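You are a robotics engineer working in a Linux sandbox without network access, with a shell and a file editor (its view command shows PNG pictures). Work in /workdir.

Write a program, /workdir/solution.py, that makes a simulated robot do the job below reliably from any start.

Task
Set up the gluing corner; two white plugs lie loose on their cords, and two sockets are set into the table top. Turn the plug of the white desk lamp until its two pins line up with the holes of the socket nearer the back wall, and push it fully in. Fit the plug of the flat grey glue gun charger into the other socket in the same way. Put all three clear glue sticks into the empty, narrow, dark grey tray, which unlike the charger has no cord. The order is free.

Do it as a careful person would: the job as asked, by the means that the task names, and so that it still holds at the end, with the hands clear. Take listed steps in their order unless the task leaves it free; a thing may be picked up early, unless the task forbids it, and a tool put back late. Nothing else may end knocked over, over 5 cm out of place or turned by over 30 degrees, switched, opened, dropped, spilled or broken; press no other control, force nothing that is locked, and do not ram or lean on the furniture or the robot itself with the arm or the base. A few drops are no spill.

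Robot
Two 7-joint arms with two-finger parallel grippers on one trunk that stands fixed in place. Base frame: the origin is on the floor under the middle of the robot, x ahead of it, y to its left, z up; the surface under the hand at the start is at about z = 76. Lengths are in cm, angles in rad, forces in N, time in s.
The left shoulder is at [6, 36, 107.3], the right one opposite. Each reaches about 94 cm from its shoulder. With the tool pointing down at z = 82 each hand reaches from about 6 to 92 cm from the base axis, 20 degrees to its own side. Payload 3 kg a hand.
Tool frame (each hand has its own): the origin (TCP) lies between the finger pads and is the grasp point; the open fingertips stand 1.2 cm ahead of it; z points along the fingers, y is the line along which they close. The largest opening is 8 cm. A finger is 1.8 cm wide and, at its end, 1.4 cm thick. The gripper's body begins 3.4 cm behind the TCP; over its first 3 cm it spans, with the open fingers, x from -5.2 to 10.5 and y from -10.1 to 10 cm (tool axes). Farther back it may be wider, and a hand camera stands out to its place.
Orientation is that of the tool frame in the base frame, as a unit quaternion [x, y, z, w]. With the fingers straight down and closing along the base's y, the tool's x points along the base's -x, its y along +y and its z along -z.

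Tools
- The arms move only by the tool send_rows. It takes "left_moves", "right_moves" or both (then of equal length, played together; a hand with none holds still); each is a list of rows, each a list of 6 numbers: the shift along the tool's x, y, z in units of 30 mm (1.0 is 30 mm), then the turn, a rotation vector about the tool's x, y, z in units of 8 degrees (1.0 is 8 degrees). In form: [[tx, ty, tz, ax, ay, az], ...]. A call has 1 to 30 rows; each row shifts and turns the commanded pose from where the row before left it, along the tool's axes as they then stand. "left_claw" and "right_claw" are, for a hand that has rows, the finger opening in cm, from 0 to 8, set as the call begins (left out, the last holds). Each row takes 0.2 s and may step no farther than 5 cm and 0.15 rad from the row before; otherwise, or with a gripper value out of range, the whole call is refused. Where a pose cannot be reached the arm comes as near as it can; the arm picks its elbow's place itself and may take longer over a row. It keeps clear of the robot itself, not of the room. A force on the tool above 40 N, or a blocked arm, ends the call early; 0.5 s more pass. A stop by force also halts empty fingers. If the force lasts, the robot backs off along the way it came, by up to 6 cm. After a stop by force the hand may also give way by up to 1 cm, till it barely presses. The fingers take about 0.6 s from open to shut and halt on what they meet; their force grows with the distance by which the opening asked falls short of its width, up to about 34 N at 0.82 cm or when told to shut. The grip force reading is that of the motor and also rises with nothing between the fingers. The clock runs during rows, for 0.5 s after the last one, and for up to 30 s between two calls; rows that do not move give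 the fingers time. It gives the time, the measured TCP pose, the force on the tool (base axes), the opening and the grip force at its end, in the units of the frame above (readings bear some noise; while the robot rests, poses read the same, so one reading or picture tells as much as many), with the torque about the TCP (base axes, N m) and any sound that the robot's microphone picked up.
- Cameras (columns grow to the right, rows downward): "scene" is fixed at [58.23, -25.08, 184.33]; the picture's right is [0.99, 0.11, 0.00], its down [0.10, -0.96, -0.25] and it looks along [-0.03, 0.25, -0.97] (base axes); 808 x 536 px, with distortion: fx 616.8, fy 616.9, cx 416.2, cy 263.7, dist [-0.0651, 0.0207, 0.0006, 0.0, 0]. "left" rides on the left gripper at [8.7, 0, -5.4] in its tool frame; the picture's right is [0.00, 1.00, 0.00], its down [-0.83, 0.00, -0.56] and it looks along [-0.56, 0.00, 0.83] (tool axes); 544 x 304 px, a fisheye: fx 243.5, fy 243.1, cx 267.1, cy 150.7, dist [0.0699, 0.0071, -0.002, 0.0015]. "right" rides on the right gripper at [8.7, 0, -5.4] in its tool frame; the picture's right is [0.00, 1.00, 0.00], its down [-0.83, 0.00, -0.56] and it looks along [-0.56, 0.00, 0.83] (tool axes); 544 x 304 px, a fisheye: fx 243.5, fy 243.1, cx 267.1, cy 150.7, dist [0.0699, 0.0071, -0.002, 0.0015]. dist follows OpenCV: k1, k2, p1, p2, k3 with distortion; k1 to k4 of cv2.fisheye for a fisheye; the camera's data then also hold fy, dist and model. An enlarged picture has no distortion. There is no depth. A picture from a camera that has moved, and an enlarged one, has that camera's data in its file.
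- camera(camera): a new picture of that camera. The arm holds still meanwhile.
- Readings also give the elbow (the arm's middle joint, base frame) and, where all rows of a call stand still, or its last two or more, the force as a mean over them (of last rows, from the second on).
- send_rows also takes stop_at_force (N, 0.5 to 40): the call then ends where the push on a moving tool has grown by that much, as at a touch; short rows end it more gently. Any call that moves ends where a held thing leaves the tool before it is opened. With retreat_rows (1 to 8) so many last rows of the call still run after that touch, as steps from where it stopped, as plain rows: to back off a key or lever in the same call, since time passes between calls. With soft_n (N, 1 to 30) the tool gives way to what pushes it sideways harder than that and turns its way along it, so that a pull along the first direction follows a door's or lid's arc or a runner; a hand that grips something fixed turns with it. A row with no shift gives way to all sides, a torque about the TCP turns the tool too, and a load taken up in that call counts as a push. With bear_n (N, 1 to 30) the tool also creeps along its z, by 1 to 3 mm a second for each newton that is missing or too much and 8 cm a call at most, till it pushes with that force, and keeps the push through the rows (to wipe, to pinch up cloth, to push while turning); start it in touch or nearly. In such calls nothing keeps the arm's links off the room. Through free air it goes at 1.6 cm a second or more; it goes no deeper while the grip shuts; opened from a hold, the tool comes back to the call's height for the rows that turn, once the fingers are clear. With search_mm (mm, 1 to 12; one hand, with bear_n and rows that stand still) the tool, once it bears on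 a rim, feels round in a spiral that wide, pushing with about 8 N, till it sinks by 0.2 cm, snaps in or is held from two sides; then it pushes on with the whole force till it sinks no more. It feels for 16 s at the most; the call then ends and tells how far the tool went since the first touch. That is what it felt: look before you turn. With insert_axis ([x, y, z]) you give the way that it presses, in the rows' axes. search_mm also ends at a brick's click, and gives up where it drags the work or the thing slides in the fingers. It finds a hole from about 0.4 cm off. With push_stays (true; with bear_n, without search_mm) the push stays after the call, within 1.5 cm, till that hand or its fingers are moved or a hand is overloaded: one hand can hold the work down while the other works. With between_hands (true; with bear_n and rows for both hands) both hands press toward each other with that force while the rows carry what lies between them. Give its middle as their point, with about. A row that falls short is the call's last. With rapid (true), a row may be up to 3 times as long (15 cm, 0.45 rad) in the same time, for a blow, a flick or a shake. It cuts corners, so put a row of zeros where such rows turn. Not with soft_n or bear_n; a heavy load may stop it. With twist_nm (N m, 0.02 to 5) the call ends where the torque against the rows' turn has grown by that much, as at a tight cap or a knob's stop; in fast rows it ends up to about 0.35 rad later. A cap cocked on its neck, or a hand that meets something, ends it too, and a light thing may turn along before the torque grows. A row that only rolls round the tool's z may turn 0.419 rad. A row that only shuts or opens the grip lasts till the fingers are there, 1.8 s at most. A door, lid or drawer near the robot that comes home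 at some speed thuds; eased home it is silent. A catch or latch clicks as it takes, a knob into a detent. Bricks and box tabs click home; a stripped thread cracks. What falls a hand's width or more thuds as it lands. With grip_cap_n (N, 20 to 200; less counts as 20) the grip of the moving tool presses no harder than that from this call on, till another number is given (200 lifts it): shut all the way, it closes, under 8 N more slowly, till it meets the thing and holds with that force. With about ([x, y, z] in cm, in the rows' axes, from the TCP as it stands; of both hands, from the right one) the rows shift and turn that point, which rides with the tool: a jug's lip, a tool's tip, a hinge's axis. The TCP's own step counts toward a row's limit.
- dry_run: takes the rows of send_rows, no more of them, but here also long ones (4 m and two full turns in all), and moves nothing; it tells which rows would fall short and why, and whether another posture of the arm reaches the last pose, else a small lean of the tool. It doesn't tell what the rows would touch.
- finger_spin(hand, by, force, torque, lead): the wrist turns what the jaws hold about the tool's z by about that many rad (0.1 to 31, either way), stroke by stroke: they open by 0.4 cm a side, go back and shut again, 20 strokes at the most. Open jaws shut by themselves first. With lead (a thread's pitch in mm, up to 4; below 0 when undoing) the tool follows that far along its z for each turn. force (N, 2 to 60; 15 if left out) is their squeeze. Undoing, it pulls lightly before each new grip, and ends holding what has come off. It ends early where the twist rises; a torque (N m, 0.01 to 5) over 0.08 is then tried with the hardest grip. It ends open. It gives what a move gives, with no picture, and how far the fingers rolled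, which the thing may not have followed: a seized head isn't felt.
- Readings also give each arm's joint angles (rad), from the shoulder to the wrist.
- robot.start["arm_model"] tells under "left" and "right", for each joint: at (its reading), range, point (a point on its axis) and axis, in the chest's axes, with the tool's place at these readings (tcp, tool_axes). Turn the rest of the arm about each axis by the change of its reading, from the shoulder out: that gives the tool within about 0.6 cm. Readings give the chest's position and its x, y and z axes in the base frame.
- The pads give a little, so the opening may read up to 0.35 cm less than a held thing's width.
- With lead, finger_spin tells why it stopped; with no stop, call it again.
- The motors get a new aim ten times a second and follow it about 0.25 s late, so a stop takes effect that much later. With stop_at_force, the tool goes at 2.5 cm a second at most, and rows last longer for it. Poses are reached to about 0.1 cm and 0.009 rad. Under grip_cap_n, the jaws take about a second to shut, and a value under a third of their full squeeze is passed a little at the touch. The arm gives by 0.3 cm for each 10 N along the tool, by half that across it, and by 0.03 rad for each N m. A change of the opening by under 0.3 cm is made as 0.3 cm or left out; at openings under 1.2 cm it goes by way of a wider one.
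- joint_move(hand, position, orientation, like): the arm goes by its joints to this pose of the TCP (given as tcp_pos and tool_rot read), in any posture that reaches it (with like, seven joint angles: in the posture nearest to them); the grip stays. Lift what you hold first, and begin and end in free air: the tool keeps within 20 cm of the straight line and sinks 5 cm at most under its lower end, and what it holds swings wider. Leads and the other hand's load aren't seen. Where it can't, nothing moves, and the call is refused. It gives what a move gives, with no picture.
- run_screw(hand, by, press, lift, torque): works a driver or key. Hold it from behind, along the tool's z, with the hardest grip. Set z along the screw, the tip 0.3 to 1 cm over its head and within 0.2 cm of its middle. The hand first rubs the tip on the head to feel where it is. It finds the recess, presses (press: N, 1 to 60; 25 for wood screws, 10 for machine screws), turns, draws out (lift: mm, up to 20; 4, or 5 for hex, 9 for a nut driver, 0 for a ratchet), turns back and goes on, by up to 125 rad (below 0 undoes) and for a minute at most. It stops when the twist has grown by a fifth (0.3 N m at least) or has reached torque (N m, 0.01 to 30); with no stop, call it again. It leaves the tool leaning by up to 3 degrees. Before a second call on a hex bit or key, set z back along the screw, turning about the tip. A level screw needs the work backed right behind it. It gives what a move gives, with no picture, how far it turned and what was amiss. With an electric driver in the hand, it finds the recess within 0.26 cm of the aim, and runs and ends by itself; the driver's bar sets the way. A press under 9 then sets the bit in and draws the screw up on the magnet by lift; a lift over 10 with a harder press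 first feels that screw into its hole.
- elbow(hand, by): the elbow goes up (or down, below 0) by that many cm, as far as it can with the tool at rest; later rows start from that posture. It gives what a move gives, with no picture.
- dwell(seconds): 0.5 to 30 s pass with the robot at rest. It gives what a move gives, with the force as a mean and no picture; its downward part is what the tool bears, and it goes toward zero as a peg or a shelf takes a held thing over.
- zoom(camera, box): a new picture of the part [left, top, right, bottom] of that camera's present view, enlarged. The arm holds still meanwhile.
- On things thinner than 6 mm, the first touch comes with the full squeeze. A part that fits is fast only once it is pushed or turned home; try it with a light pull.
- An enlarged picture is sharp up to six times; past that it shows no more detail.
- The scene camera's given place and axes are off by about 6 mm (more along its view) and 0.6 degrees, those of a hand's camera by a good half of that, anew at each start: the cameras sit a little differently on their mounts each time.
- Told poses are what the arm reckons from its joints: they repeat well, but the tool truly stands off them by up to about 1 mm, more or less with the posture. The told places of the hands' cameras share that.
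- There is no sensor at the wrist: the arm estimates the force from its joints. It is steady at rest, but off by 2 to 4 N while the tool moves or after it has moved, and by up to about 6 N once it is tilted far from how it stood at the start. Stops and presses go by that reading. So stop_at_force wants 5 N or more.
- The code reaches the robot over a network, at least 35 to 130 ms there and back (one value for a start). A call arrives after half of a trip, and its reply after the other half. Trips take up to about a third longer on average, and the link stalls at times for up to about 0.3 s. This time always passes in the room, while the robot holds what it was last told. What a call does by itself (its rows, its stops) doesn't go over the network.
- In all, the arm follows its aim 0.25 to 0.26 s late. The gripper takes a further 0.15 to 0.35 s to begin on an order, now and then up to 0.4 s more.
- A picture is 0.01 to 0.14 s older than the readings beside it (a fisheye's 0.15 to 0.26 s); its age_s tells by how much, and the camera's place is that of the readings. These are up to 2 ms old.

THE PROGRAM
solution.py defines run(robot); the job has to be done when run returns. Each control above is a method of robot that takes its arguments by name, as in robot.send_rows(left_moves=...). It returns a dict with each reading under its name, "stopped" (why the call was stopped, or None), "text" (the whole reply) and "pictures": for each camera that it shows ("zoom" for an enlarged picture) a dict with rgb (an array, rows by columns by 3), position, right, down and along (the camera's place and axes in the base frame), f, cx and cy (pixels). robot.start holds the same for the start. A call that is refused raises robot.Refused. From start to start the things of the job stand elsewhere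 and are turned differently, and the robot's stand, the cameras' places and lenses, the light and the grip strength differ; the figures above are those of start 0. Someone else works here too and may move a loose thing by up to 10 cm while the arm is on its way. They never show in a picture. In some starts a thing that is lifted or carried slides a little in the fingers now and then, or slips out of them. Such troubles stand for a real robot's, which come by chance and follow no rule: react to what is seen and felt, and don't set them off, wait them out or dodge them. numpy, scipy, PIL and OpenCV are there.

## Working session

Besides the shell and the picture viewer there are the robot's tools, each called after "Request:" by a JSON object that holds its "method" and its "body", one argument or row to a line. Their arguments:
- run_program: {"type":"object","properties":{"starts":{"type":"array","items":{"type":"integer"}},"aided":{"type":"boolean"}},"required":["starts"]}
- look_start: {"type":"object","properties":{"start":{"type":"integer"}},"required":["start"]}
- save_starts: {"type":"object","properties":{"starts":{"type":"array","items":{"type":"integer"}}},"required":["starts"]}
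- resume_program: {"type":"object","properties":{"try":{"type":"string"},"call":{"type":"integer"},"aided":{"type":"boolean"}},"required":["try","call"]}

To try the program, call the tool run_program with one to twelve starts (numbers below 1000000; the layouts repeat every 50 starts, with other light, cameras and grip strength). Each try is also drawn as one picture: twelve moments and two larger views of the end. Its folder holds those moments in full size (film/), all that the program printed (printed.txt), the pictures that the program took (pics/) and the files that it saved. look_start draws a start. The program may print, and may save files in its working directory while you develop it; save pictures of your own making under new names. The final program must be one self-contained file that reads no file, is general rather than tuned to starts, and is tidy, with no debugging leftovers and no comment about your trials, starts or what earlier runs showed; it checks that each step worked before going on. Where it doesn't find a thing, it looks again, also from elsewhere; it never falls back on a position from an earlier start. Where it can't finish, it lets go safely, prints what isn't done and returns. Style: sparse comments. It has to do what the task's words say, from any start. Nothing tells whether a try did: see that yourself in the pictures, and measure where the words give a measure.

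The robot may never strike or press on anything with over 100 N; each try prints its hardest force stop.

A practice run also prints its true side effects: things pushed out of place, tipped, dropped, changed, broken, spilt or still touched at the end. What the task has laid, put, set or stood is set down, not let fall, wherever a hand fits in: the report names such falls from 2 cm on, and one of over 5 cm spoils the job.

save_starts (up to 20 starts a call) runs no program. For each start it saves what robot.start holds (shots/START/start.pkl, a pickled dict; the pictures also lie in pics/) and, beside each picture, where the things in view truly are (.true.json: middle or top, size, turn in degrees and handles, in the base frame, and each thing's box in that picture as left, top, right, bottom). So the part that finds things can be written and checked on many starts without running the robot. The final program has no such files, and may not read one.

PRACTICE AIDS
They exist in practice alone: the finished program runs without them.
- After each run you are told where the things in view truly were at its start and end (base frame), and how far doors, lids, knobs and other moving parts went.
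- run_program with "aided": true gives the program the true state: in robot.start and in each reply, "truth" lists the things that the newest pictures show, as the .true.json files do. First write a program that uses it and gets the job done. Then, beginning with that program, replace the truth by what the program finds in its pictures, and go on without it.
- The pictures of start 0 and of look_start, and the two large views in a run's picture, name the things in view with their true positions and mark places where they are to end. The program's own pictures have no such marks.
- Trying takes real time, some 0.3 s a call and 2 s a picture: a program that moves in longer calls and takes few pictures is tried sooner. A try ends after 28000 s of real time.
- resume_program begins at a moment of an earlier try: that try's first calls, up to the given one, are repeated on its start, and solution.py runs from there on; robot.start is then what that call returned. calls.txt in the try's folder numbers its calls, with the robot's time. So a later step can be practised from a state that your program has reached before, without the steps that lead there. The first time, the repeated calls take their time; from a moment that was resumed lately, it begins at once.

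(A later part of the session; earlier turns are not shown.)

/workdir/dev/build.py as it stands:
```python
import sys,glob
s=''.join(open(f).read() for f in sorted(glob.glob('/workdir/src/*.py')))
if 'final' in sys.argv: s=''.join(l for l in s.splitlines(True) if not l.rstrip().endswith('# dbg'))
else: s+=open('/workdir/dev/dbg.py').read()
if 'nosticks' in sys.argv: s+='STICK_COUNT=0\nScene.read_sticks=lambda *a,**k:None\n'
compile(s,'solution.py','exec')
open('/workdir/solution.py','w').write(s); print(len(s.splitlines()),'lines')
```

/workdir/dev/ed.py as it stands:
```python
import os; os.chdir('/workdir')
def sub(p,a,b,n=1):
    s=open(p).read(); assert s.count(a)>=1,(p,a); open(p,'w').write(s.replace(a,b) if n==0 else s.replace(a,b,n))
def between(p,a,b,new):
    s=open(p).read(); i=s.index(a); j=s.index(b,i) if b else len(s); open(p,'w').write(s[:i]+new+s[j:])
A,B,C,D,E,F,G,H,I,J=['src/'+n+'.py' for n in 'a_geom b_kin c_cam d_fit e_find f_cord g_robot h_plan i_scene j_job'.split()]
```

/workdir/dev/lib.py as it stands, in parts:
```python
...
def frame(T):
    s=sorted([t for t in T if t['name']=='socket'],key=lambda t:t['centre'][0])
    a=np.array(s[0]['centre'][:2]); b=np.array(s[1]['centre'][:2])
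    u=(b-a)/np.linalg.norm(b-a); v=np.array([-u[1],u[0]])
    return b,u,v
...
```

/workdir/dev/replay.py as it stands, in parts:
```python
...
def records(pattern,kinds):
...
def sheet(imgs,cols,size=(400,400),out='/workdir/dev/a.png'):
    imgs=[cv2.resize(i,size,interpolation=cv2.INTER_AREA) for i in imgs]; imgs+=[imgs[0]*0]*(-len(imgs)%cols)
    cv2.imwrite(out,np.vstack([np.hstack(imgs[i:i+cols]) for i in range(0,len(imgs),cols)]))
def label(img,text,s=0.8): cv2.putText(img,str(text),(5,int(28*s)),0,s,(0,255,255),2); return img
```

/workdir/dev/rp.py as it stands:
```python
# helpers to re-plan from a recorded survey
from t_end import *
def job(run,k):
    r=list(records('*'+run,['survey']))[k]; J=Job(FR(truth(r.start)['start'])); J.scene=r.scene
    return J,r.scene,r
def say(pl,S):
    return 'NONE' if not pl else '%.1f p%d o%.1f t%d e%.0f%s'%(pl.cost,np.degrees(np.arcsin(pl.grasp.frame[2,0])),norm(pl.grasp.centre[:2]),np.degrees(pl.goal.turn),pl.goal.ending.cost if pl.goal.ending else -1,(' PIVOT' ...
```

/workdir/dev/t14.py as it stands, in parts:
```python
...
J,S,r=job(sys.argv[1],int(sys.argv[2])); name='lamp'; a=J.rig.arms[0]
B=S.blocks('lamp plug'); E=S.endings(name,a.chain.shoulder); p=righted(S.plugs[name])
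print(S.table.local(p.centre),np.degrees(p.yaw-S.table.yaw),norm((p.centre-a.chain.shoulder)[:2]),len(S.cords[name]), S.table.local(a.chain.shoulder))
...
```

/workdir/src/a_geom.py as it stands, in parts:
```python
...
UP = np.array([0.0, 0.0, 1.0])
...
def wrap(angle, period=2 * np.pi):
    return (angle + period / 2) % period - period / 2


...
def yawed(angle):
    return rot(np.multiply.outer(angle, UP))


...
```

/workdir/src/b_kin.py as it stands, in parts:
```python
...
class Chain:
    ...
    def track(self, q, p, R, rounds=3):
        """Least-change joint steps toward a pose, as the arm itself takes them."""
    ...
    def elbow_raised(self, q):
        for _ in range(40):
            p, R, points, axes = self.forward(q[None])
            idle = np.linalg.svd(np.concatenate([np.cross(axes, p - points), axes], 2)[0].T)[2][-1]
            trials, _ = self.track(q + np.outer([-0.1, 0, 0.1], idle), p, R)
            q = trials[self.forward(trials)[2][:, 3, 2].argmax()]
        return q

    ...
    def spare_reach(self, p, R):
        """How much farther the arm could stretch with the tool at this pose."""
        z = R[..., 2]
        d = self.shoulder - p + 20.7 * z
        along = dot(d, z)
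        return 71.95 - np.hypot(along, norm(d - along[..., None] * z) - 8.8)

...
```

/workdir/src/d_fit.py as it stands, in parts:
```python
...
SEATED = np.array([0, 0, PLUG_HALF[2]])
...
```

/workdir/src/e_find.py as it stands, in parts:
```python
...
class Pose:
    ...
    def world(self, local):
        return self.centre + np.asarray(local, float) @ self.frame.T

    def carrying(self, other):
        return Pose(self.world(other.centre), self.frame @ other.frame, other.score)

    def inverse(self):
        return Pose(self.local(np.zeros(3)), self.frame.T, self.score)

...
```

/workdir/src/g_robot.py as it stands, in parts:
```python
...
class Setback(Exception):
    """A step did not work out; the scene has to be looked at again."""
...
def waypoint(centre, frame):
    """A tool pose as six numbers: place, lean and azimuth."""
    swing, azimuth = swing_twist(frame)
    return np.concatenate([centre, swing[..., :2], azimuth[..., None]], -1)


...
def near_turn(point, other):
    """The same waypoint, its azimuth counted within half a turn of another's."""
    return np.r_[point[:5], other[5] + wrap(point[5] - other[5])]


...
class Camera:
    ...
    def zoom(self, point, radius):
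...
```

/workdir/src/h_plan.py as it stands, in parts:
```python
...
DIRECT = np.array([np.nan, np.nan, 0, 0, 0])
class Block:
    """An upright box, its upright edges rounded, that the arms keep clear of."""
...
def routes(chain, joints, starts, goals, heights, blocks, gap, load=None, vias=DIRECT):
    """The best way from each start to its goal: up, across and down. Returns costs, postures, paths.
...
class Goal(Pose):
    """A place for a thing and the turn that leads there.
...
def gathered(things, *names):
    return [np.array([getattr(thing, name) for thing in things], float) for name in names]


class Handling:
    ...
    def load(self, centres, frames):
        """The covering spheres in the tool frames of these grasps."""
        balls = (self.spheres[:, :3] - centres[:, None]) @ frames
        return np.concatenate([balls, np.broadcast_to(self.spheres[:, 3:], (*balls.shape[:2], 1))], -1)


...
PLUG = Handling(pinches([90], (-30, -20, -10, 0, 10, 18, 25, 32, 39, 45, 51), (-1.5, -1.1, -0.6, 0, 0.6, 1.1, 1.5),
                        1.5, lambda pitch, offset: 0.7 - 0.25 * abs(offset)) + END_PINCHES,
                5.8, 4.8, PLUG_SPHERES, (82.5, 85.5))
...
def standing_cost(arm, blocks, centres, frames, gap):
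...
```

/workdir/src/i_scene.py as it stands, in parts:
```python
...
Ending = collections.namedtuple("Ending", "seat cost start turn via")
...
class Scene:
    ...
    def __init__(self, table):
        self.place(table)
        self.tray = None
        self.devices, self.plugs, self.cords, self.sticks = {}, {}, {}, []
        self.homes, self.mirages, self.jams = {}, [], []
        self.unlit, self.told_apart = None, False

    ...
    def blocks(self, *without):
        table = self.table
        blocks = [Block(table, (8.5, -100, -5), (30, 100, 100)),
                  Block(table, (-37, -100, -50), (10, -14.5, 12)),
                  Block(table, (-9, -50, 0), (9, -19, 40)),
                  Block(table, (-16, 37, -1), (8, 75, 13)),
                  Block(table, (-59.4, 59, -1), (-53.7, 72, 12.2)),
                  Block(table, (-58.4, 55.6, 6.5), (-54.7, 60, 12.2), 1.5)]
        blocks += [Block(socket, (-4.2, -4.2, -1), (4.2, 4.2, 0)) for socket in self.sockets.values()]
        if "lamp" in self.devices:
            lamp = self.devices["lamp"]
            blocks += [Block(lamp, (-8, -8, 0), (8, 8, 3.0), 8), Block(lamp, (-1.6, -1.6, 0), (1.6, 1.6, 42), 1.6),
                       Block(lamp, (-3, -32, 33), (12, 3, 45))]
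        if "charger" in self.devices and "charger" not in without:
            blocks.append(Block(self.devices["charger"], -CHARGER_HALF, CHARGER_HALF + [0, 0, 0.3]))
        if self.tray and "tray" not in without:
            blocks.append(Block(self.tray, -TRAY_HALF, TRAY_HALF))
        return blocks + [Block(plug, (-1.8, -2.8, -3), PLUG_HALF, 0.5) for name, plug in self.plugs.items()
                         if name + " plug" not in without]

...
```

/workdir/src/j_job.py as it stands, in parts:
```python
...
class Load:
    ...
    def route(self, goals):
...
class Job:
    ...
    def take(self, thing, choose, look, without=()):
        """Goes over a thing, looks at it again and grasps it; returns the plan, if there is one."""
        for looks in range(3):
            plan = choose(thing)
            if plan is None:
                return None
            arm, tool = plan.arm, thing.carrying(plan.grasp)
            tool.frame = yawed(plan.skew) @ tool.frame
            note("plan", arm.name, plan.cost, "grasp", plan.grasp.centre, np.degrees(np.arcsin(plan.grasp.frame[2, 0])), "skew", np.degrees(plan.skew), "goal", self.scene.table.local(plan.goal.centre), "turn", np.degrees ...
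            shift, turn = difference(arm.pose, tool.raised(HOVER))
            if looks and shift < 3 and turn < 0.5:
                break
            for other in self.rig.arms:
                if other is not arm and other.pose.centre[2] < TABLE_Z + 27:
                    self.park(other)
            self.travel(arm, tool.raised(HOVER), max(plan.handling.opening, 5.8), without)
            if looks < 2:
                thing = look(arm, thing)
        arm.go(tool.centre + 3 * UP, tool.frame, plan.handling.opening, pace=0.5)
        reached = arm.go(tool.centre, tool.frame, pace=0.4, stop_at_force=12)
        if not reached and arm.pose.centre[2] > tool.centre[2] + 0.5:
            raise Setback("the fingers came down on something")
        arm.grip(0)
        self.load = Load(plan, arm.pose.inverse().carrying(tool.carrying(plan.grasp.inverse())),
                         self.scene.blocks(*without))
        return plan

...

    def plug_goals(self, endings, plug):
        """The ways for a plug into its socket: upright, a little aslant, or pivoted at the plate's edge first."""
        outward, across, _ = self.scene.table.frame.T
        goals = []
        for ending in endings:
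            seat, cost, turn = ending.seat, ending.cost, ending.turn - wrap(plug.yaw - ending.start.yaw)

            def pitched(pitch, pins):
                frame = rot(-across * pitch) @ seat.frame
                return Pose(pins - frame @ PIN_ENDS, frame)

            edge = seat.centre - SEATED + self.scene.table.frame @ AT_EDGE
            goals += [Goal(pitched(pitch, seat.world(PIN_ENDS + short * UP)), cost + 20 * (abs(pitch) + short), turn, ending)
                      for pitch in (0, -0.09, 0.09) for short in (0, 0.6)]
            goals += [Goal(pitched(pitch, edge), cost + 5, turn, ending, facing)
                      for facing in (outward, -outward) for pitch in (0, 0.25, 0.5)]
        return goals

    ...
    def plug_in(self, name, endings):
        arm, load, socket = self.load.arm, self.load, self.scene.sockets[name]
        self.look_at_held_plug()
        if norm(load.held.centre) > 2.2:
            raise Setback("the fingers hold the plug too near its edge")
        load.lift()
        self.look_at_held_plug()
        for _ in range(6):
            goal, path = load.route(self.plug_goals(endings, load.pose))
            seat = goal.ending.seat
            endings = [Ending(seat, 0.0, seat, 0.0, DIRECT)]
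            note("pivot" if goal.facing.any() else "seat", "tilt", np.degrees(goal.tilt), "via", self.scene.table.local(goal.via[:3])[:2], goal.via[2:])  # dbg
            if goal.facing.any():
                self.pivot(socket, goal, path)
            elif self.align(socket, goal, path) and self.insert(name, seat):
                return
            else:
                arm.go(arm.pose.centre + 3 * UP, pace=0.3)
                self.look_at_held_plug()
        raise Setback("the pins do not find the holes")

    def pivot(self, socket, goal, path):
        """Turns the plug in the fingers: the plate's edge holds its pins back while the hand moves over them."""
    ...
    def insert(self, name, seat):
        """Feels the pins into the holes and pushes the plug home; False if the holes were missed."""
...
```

```bash
cd /workdir/dev && cat > t18.py <<'E'
from rp import *
J,S,r=job('073_start651',1); a=J.rig.arms[0]; c=a.chain
B=S.blocks('lamp plug')
q0=np.array([0.35,1.21,-0.45,1.01,-0.11,0.61,-2.09])
H={h.n:h for h in records('*073_start651',['held'])}
print(c.low,c.high)
for n,m in ((49,51),(56,58),(63,65),(70,72),(77,79)):
    tool,held=H[n].tool,H[m].held
    pose=tool.carrying(held)
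    seat=min((Pose(S.table.world(SEATED),S.table.frame@yawed(q)) for q in (np.pi/2,-np.pi/2)),key=lambda s:abs(wrap(s.yaw-pose.yaw)))
    G=J.plug_goals([Ending(seat,0,seat,0,DIRECT)],pose)[:6]
    T=[g.carrying(held.inverse()) for g in G]
    C,F=gathered(T,'centre','frame')
    print(n,held.inverse().centre,'lean',np.degrees(np.arcsin(F[:,2,0])),'spare',c.spare_reach(C+0.4*UP,F),'stand',standing_cost(a,B,C+0.4*UP,F,4.8))
    q,e=c.track(q0[None],tool.centre[None],tool.frame[None],10)
    for qq in (q,c.elbow_raised(q[0])[None]):
        st=waypoint(tool.centre,tool.frame); en=np.array([near_turn(w,st) for w in waypoint(C,F)])
        w,j,p=routes(c,np.tile(qq,(6,1)),np.tile(st,(6,1)),en,PLUG.lifts,B,4.8,np.repeat(PLUG.load(held.inverse().centre[None],held.inverse().frame[None]),6,0))
        print('   ',w,j[0])
E
python3 t18.py
```

```text
[-2.86 -1.73 -2.86  0.1  -2.86 -0.58 -3.65] [2.86 1.73 2.86 3.04 2.86 3.12 2.08]
49 [-0.06 -1.09  0.2 ] lean [39.51 39.51 34.35 34.35 44.67 44.67] spare [-0.01  0.12 -0.73 -0.61  0.58  0.72] stand [8.1  6.4   inf  inf 2.27 1.59]
    [ 3.32  0.76 52.8  51.53 56.05  0.99] [ 0.21  1.57 -0.51  0.47 -0.1   0.71 -2.04]
    [  3.98  53.98  52.55  51.28 130.69  66.76] [ 0.12  1.53 -0.17  0.47 -0.51  0.73 -1.95]
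56 [-0.05 -1.06  0.2 ] lean [45.15 45.15 40.   40.   50.31 50.31] spare [ 0.42  0.56 -0.17 -0.05  0.89  1.04] stand [ 3.3   2.35 10.73  8.72  1.21  1.09]
    [ 56.07   1.35   2.6    1.08 135.96  70.21] [ 0.28  1.51 -0.59  0.65 -0.16  0.58 -1.93]
    [ 80.38  69.74   2.62   1.29 161.33  99.61] [ 0.14  1.47 -0.2   0.6  -0.67  0.64 -1.79]
63 [-0.07 -1.02  0.24] lean [45.07 45.07 39.91 39.91 50.23 50.23] spare [ 0.4   0.54 -0.2  -0.08  0.88  1.03] stand [3.47 2.48  inf 9.14 1.22 1.11]
    [55.29  1.33  2.36  1.11 84.06 69.23] [ 0.28  1.51 -0.59  0.64 -0.16  0.58 -1.93]
    [ 79.14  68.82   2.49   1.23 109.42  98.63] [ 0.14  1.47 -0.2   0.6  -0.66  0.64 -1.79]
70 [-0.1  -0.98  0.29] lean [49.6  49.6  44.44 44.44 54.76 54.76] spare [0.73 0.87 0.22 0.36 1.12 1.27] stand [1.55 1.23 5.18 3.84  inf  inf]
    [ 80.93  66.68  57.72   1.48 114.2  101.19] [ 0.33  1.51 -0.67  0.72 -0.2   0.5  -1.84]
    [106.77  96.96  77.37  67.75 133.25 125.37] [ 0.17  1.44 -0.28  0.68 -0.74  0.57 -1.67]
77 [-0.09 -0.97  0.38] lean [50.34 50.34 45.19 45.19 55.49 55.49] spare [0.56 0.7  0.05 0.18 0.95 1.1 ] stand [2.35 1.66 7.34 5.66  inf  inf]
    [ 84.16  69.83 144.56   2.32 112.87 101.8 ] [ 0.33  1.53 -0.69  0.68 -0.21  0.54 -1.84]
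    [100.19  92.99  69.98  66.36 124.04 120.11] [ 0.18  1.47 -0.29  0.63 -0.74  0.62 -1.7 ]
```

```bash
cd /workdir && sed -n 158,172p runs/073_start651/log.txt | cut -c1-220; sed -n 130,140p runs/073_start651/calls.txt | cut -c1-250; cat dev/mn.py; ls runs/073_start651/pics | sed -n 50,80p | tr '\n' ' '
```

```text
[131 250s]       TRUTH craft lamp plug err [0.09 0.18 -0.00] z 78.30 yaw err -2.62 tilt 16.41 true 22
[131 250s] STEP lamp
[131 250s] ending -120 6.26 6.26 [-5.21 0.44] [0.00 0.00 0.00]
[131 250s] ending 60 0.55 0.55 [-5.21 0.44] [0.00 0.00 0.00]
[131 250s] plan right 11.32 grasp [-0.00 -1.10 0.42] 0.00 skew 0.00 goal [-6.39 0.00 1.99] turn 60.14
[131 250s] travel right [87.24 -27.06 86.62] 0.60
[133 271s] plug seen [-0.13 -0.07 0.16] 0.45 22.68
[133 271s]       TRUTH craft lamp plug err [0.00 -0.04 0.19] z 78.30 yaw err -1.15 tilt 22.68 true 22
[133 271s] plan right 12.71 grasp [-0.00 -0.60 0.55] -10.00 skew 0.00 goal [-6.39 0.00 1.99] turn 61.92
[135 275s]    stopped: stopped in row 2 (right hand): the force on the tool changed by as much as was asked; the commanded pose now l
[135 275s] SETBACK the fingers came down on something
[143 282s] lamps (((-3.40 25.20 -0.90) -175 0.87) ((-30.80 -14.60 11.10) 126 0.37))
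[144 282s] boxes (2.03 0.64 1.39 1.43) (1.07 1.73 0.65 0.64)
[144 282s] plugs (((-20.00 -0.00) 1.00 -11.00 100.00 25.00 19.50) ((-10.00 1.00) 0.96 19.10 -1.80 20.50 15.50))
[144 282s]       TRUTH glue gun charger plug err [-0.09 0.02 -0.05] z 77.20 yaw err -0.48 tilt 0.00 true 0
130 250.4 s zoom
131 253.5 s zoom
132 270.7 s send_rows
133 270.8 s zoom
134 273.4 s send_rows
135 275.3 s send_rows
136 276.4 s send_rows
137 277.8 s send_rows
138 281.7 s send_rows
139 281.9 s camera
140 282.0 s zoom
# mn.py RUN cols n,n,n [aspect]: montage of the pictures with these numbers
import sys,glob,cv2,numpy as np
d=glob.glob('/workdir/runs/'+sys.argv[1]+'*')[-1]; F=[sorted(glob.glob('%s/pics/%03d_*.png'%(d,int(n))))[0] for n in sys.argv[3].split(',')]
c=int(sys.argv[2]); W=min(1560//c,520); H=int(W*float(sys.argv[4] if len(sys.argv)>4 else 0.62)); I=[]
for f in F:
    im=cv2.imread(f); s=min(W/im.shape[1],H/im.shape[0]); im=cv2.resize(im,None,fx=s,fy=s,interpolation=cv2.INTER_AREA)[:H,:W]; o=np.zeros((H,W,3),np.uint8); o[:im.shape[0],:im.shape[1]]=np.clip(im*(150/np.median(im)),0,255); cv2.putText(o,f.split('/')[-1][:-4],(4,16),0,0.55,(0,255,255),2); I.append(o)
I+=[I[0]*0]*(-len(I)%c); cv2.imwrite('/workdir/dev/a.png',np.vstack([np.hstack(I[i:i+c]) for i in range(0,len(I),c)]))
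054_zoom.png 060_zoom.json 060_zoom.png 062_zoom.json 062_zoom.png 068_zoom.json 068_zoom.png 070_zoom.json 070_zoom.png 076_zoom.json 076_zoom.png 078_zoom.json 078_zoom.png 084_zoom.json 084_zoom.png 086_zoom.json 086_zoom.png 092_zoom.json 092_zoom.png 094_zoom.json 094_zoom.png 100_zoom.json 100_zoom.png 109_scene.json 109_scene.png 110_zoom.json 110_zoom.png 111_zoom.json 111_zoom.png 112_zoom.json 112_zoom.png 
```

```bash
cd /workdir/dev && python3 - <<'E'
from rp import *
R=list(records('*073_start651',['plug']))
sheet([label(r.view.rgb[...,::-1].copy(),r.n) for r in R if r.n in (17,34,36,133,146,164)],3,(480,480))
E
```

```text
(no output)
```

View /workdir/dev/a.png

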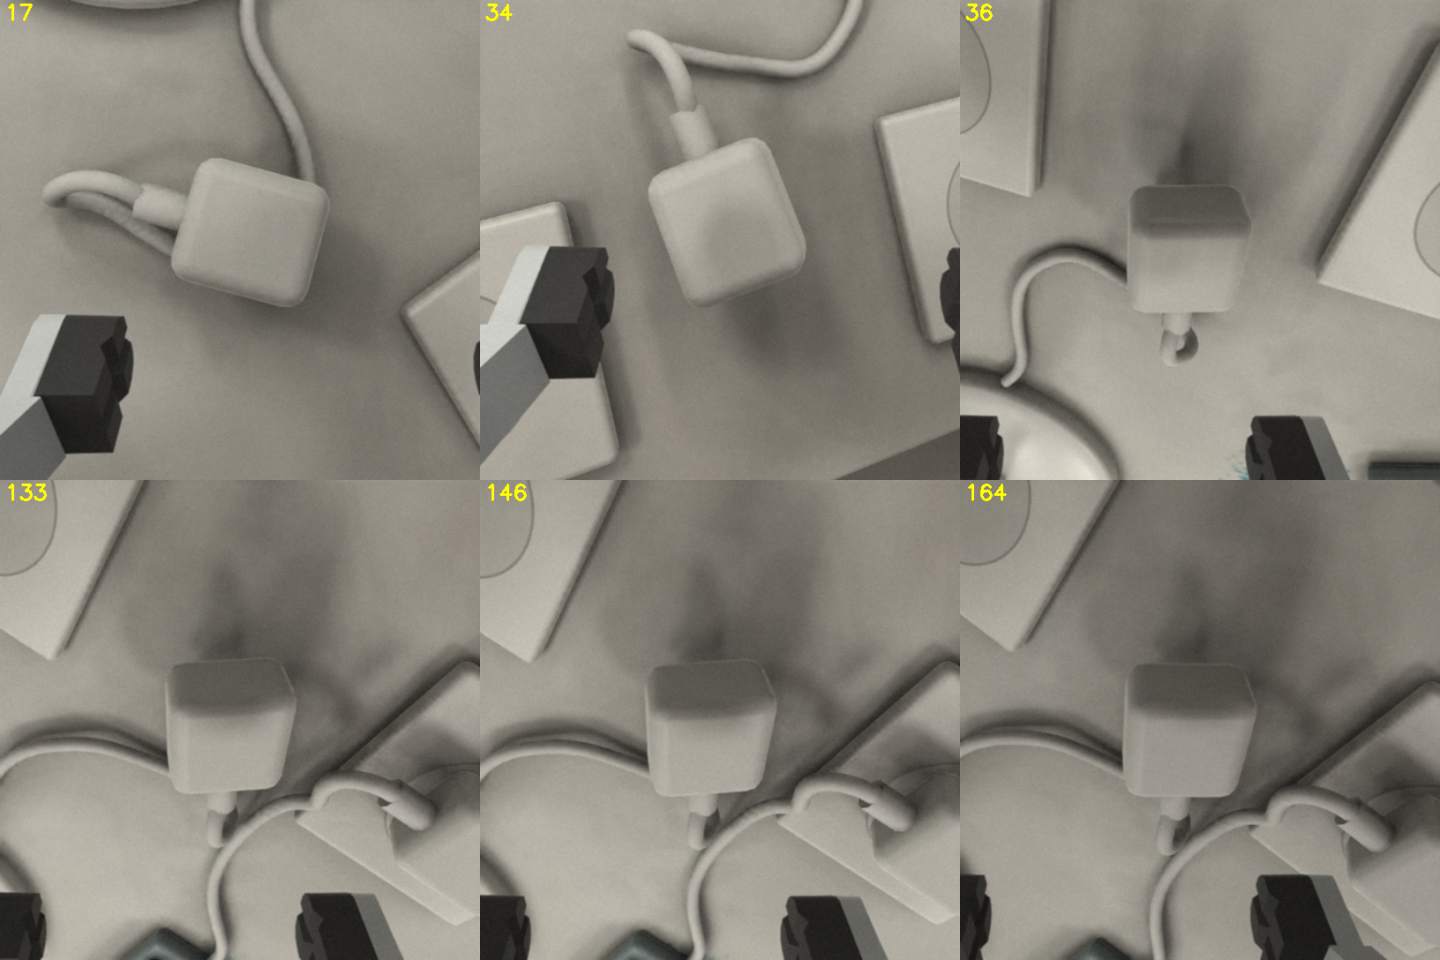

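```bash
cd /workdir && cat > solution.py <<'E'
def run(robot):
    print(robot.start["text"][:1500])
    robot.camera(camera="right")
    robot.zoom(camera="scene", box=[480,120,780,320])
E
```

```text
(no output)
```

Request:
{"method": "resume_program", "body": {
  "try": "073_start651",
  "call": 135
}}

```text
start 651: the program ran to its end; ended at 276 s after 2 calls; force stops 0; side effects: gun dock cord is still touched; picture: runs/074_start651/film.png
truly, at the start (base frame, cm): glue gun charger plug middle [60.4, -2.7, 78.1], turned -10.0 degrees; socket middle [79.6, -22.7, 75.8], turned -131.0 degrees; craft lamp plug middle [95.3, -23.3, 78.1], turned -178.0 degrees; socket middle [94.3, -35.6, 75.8], turned -131.0 degrees; hot glue stick middle [81.7, 26.7, 76.3], turned 104.0 degrees; glue stick tray top [68.2, 33.5, 76.2], turned -127.0 degrees; hot glue stick middle [55.3, -4.5, 76.3], turned 150.0 degrees; hot glue stick middle [58.1, 24.1, 76.3], turned -74.0 degrees; polishing cloth middle [54.0, -48.4, 88.3], its own corners [[53.0, -30.1, 88.3], [36.2, -48.5, 88.3], [54.7, -65.7, 88.3], [71.5, -47.2, 88.4]], 100% lying open; glue gun charger cord middle [66.7, -7.5, 77.1]; spray paint button middle [78.0, -51.9, 104.4], slid to -0.0 (shut 0.0, open 0.2); silver spray paint middle [78.0, -51.9, 95.8], turned -131.0 degrees; glue stick tray middle [68.2, 33.5, 76.9], turned -127.0 degrees; glue gun charger middle [81.7, -6.6, 77.0], turned 171.0 degrees; spray bottle middle [68.0, -61.7, 101.5], turned -131.0 degrees
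truly, at the end (base frame, cm): glue gun charger plug middle [79.7, -22.7, 77.2], turned 49.0 degrees; socket middle [79.6, -22.7, 75.8], turned -131.0 degrees; craft lamp plug middle [87.3, -28.4, 78.3], turned 171.0 degrees; socket middle [94.3, -35.6, 75.8], turned -131.0 degrees; hot glue stick middle [81.7, 26.7, 76.3], turned 104.0 degrees; glue stick tray top [68.2, 33.5, 76.2], turned -127.0 degrees; hot glue stick middle [55.3, -4.5, 76.3], turned 150.0 degrees; hot glue stick middle [58.1, 24.1, 76.3], turned -74.0 degrees; glue gun charger cord middle [87.2, -19.8, 77.0]; craft lamp cord middle [94.0, -24.0, 77.0]; glue gun charger middle [94.9, -6.9, 77.0], turned -132.0 degrees; lamp key middle [104.9, -11.7, 78.0], slid to -0.0 (shut 0.0, open 0.2); craft lamp middle [108.5, -14.9, 95.9], turned -131.0 degrees; silver spray paint middle [78.0, -51.9, 95.8], turned -131.0 degrees; spray paint button middle [78.0, -51.9, 104.4], slid to -0.0 (shut 0.0, open 0.2); polishing cloth middle [54.0, -48.4, 88.3], its own corners [[53.0, -30.1, 88.3], [36.2, -48.5, 88.3], [54.7, -65.7, 88.3], [71.5, -47.2, 88.4]], 100% lying open
truly, parts that move: spray paint button slides from 0 (shut) to 2 (open) mm: -0 at the start, -0 to -0 on the way, -0 at the end; lamp key slides from 0 (shut) to 2 (open) mm: -0 at the start, -0 to -0 on the way, -0 at the end; top craft chest drawer slides from 0 (shut) to 343 (open) mm: 0 at the start, 0 to 0 on the way, 0 at the end
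clock: 275.3
left_tcp_pos: [39.96, 48.04, 106.03]
left_tool_rot: [-0.129, 0.992, 0.0, -0.002]
left_ft_force: [0.7, 2.5, -0.3]
left_wrist_torque: [-0.22, 0.12, 0.25]
left_finger_gap: 8.0
left_gripper_force: 0.0
left_joint angles: [-0.059, -0.592, -0.264, 2.651, -0.166, 1.077, 0.058]
left_elbow: [-5.09, 37.48, 138.01]
right_tcp_pos: [87.03, -27.52, 81.43]
right_tool_rot: [-0.633, 0.753, -0.13, 0.122]
right_ft_force: [-2.2, -1.2, 3.7]
right_wrist_torque: [0.2, -0.1, -0.12]
right_finger_gap: 5.78
right_gripper_force: 0.1
right_joint angles: [0.183, 1.044, -0.101, 1.227, -0.009, 0.525, -1.244]
right_elbow: [37.11, -31.08, 116.11]
right joints allow a turn about the tool's z of: [3.665, -2.793]
chest position: [-0.02, 0.01, 107.31]
chest axes: [[1.0, 0.0, 0.0003], [0.0, 1.0, -0.0001], [-0.0003, 0.0001, 1.0]]
stopped in row 2 (right hand): the force on the tool changed by as much as was asked; the commanded pose now lies on the row's line, as far along as the tool got
```

```bash
cd /workdir && python3 - <<'E'
import sys; sys.path.insert(0,'dev')
from ed import *
sub(I,"self.homes, self.mirages, self.jams = {}, [], []","self.homes, self.mirages, self.jams, self.bumps = {}, [], [], []")
sub(I,"""        if "lamp" in self.devices:
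            lamp = self.devices["lamp"]
""","""        blocks += [Block(Pose(bump, np.eye(3)), (-0.3, -0.3, -6), (0.3, 0.3, 0.3)) for bump in self.bumps]
        if "lamp" in self.devices:
            lamp = self.devices["lamp"]
""")
sub(J,"""            if plan is None:
                return None
""","""            if plan is None:
                return self.scene.bumps.clear()
""")
sub(J,"""            raise Setback("the fingers came down on something")
""","""            self.scene.bumps += [arm.pose.world([0, side * (arm.gap / 2 + 0.7), 1.2]) for side in (-1, 1)]
            raise Setback("the fingers came down on something")
        self.scene.bumps.clear()
""")
sub(J,"                return self.scene.bumps.clear()\n","                self.scene.bumps.clear()\n                return None\n")
sub(J,"def plug_goals(self, endings, plug):","def plug_goals(self, endings, plug, pivots=0):")
sub(J,"Goal(pitched(pitch, edge), cost + 5, turn","Goal(pitched(pitch, edge), cost + 5 + 6 * pivots, turn")
sub(J,"""        for _ in range(6):
            goal, path = load.route(self.plug_goals(endings, load.pose))
""","""        pivots = 0
        for _ in range(6):
            goal, path = load.route(self.plug_goals(endings, load.pose, pivots))
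""")
sub(J,"""                self.pivot(socket, goal, path)
""","""                self.pivot(socket, goal, path)
                pivots += 1
""")
E
python3 dev/build.py nosticks
```

```text
2759 lines
```

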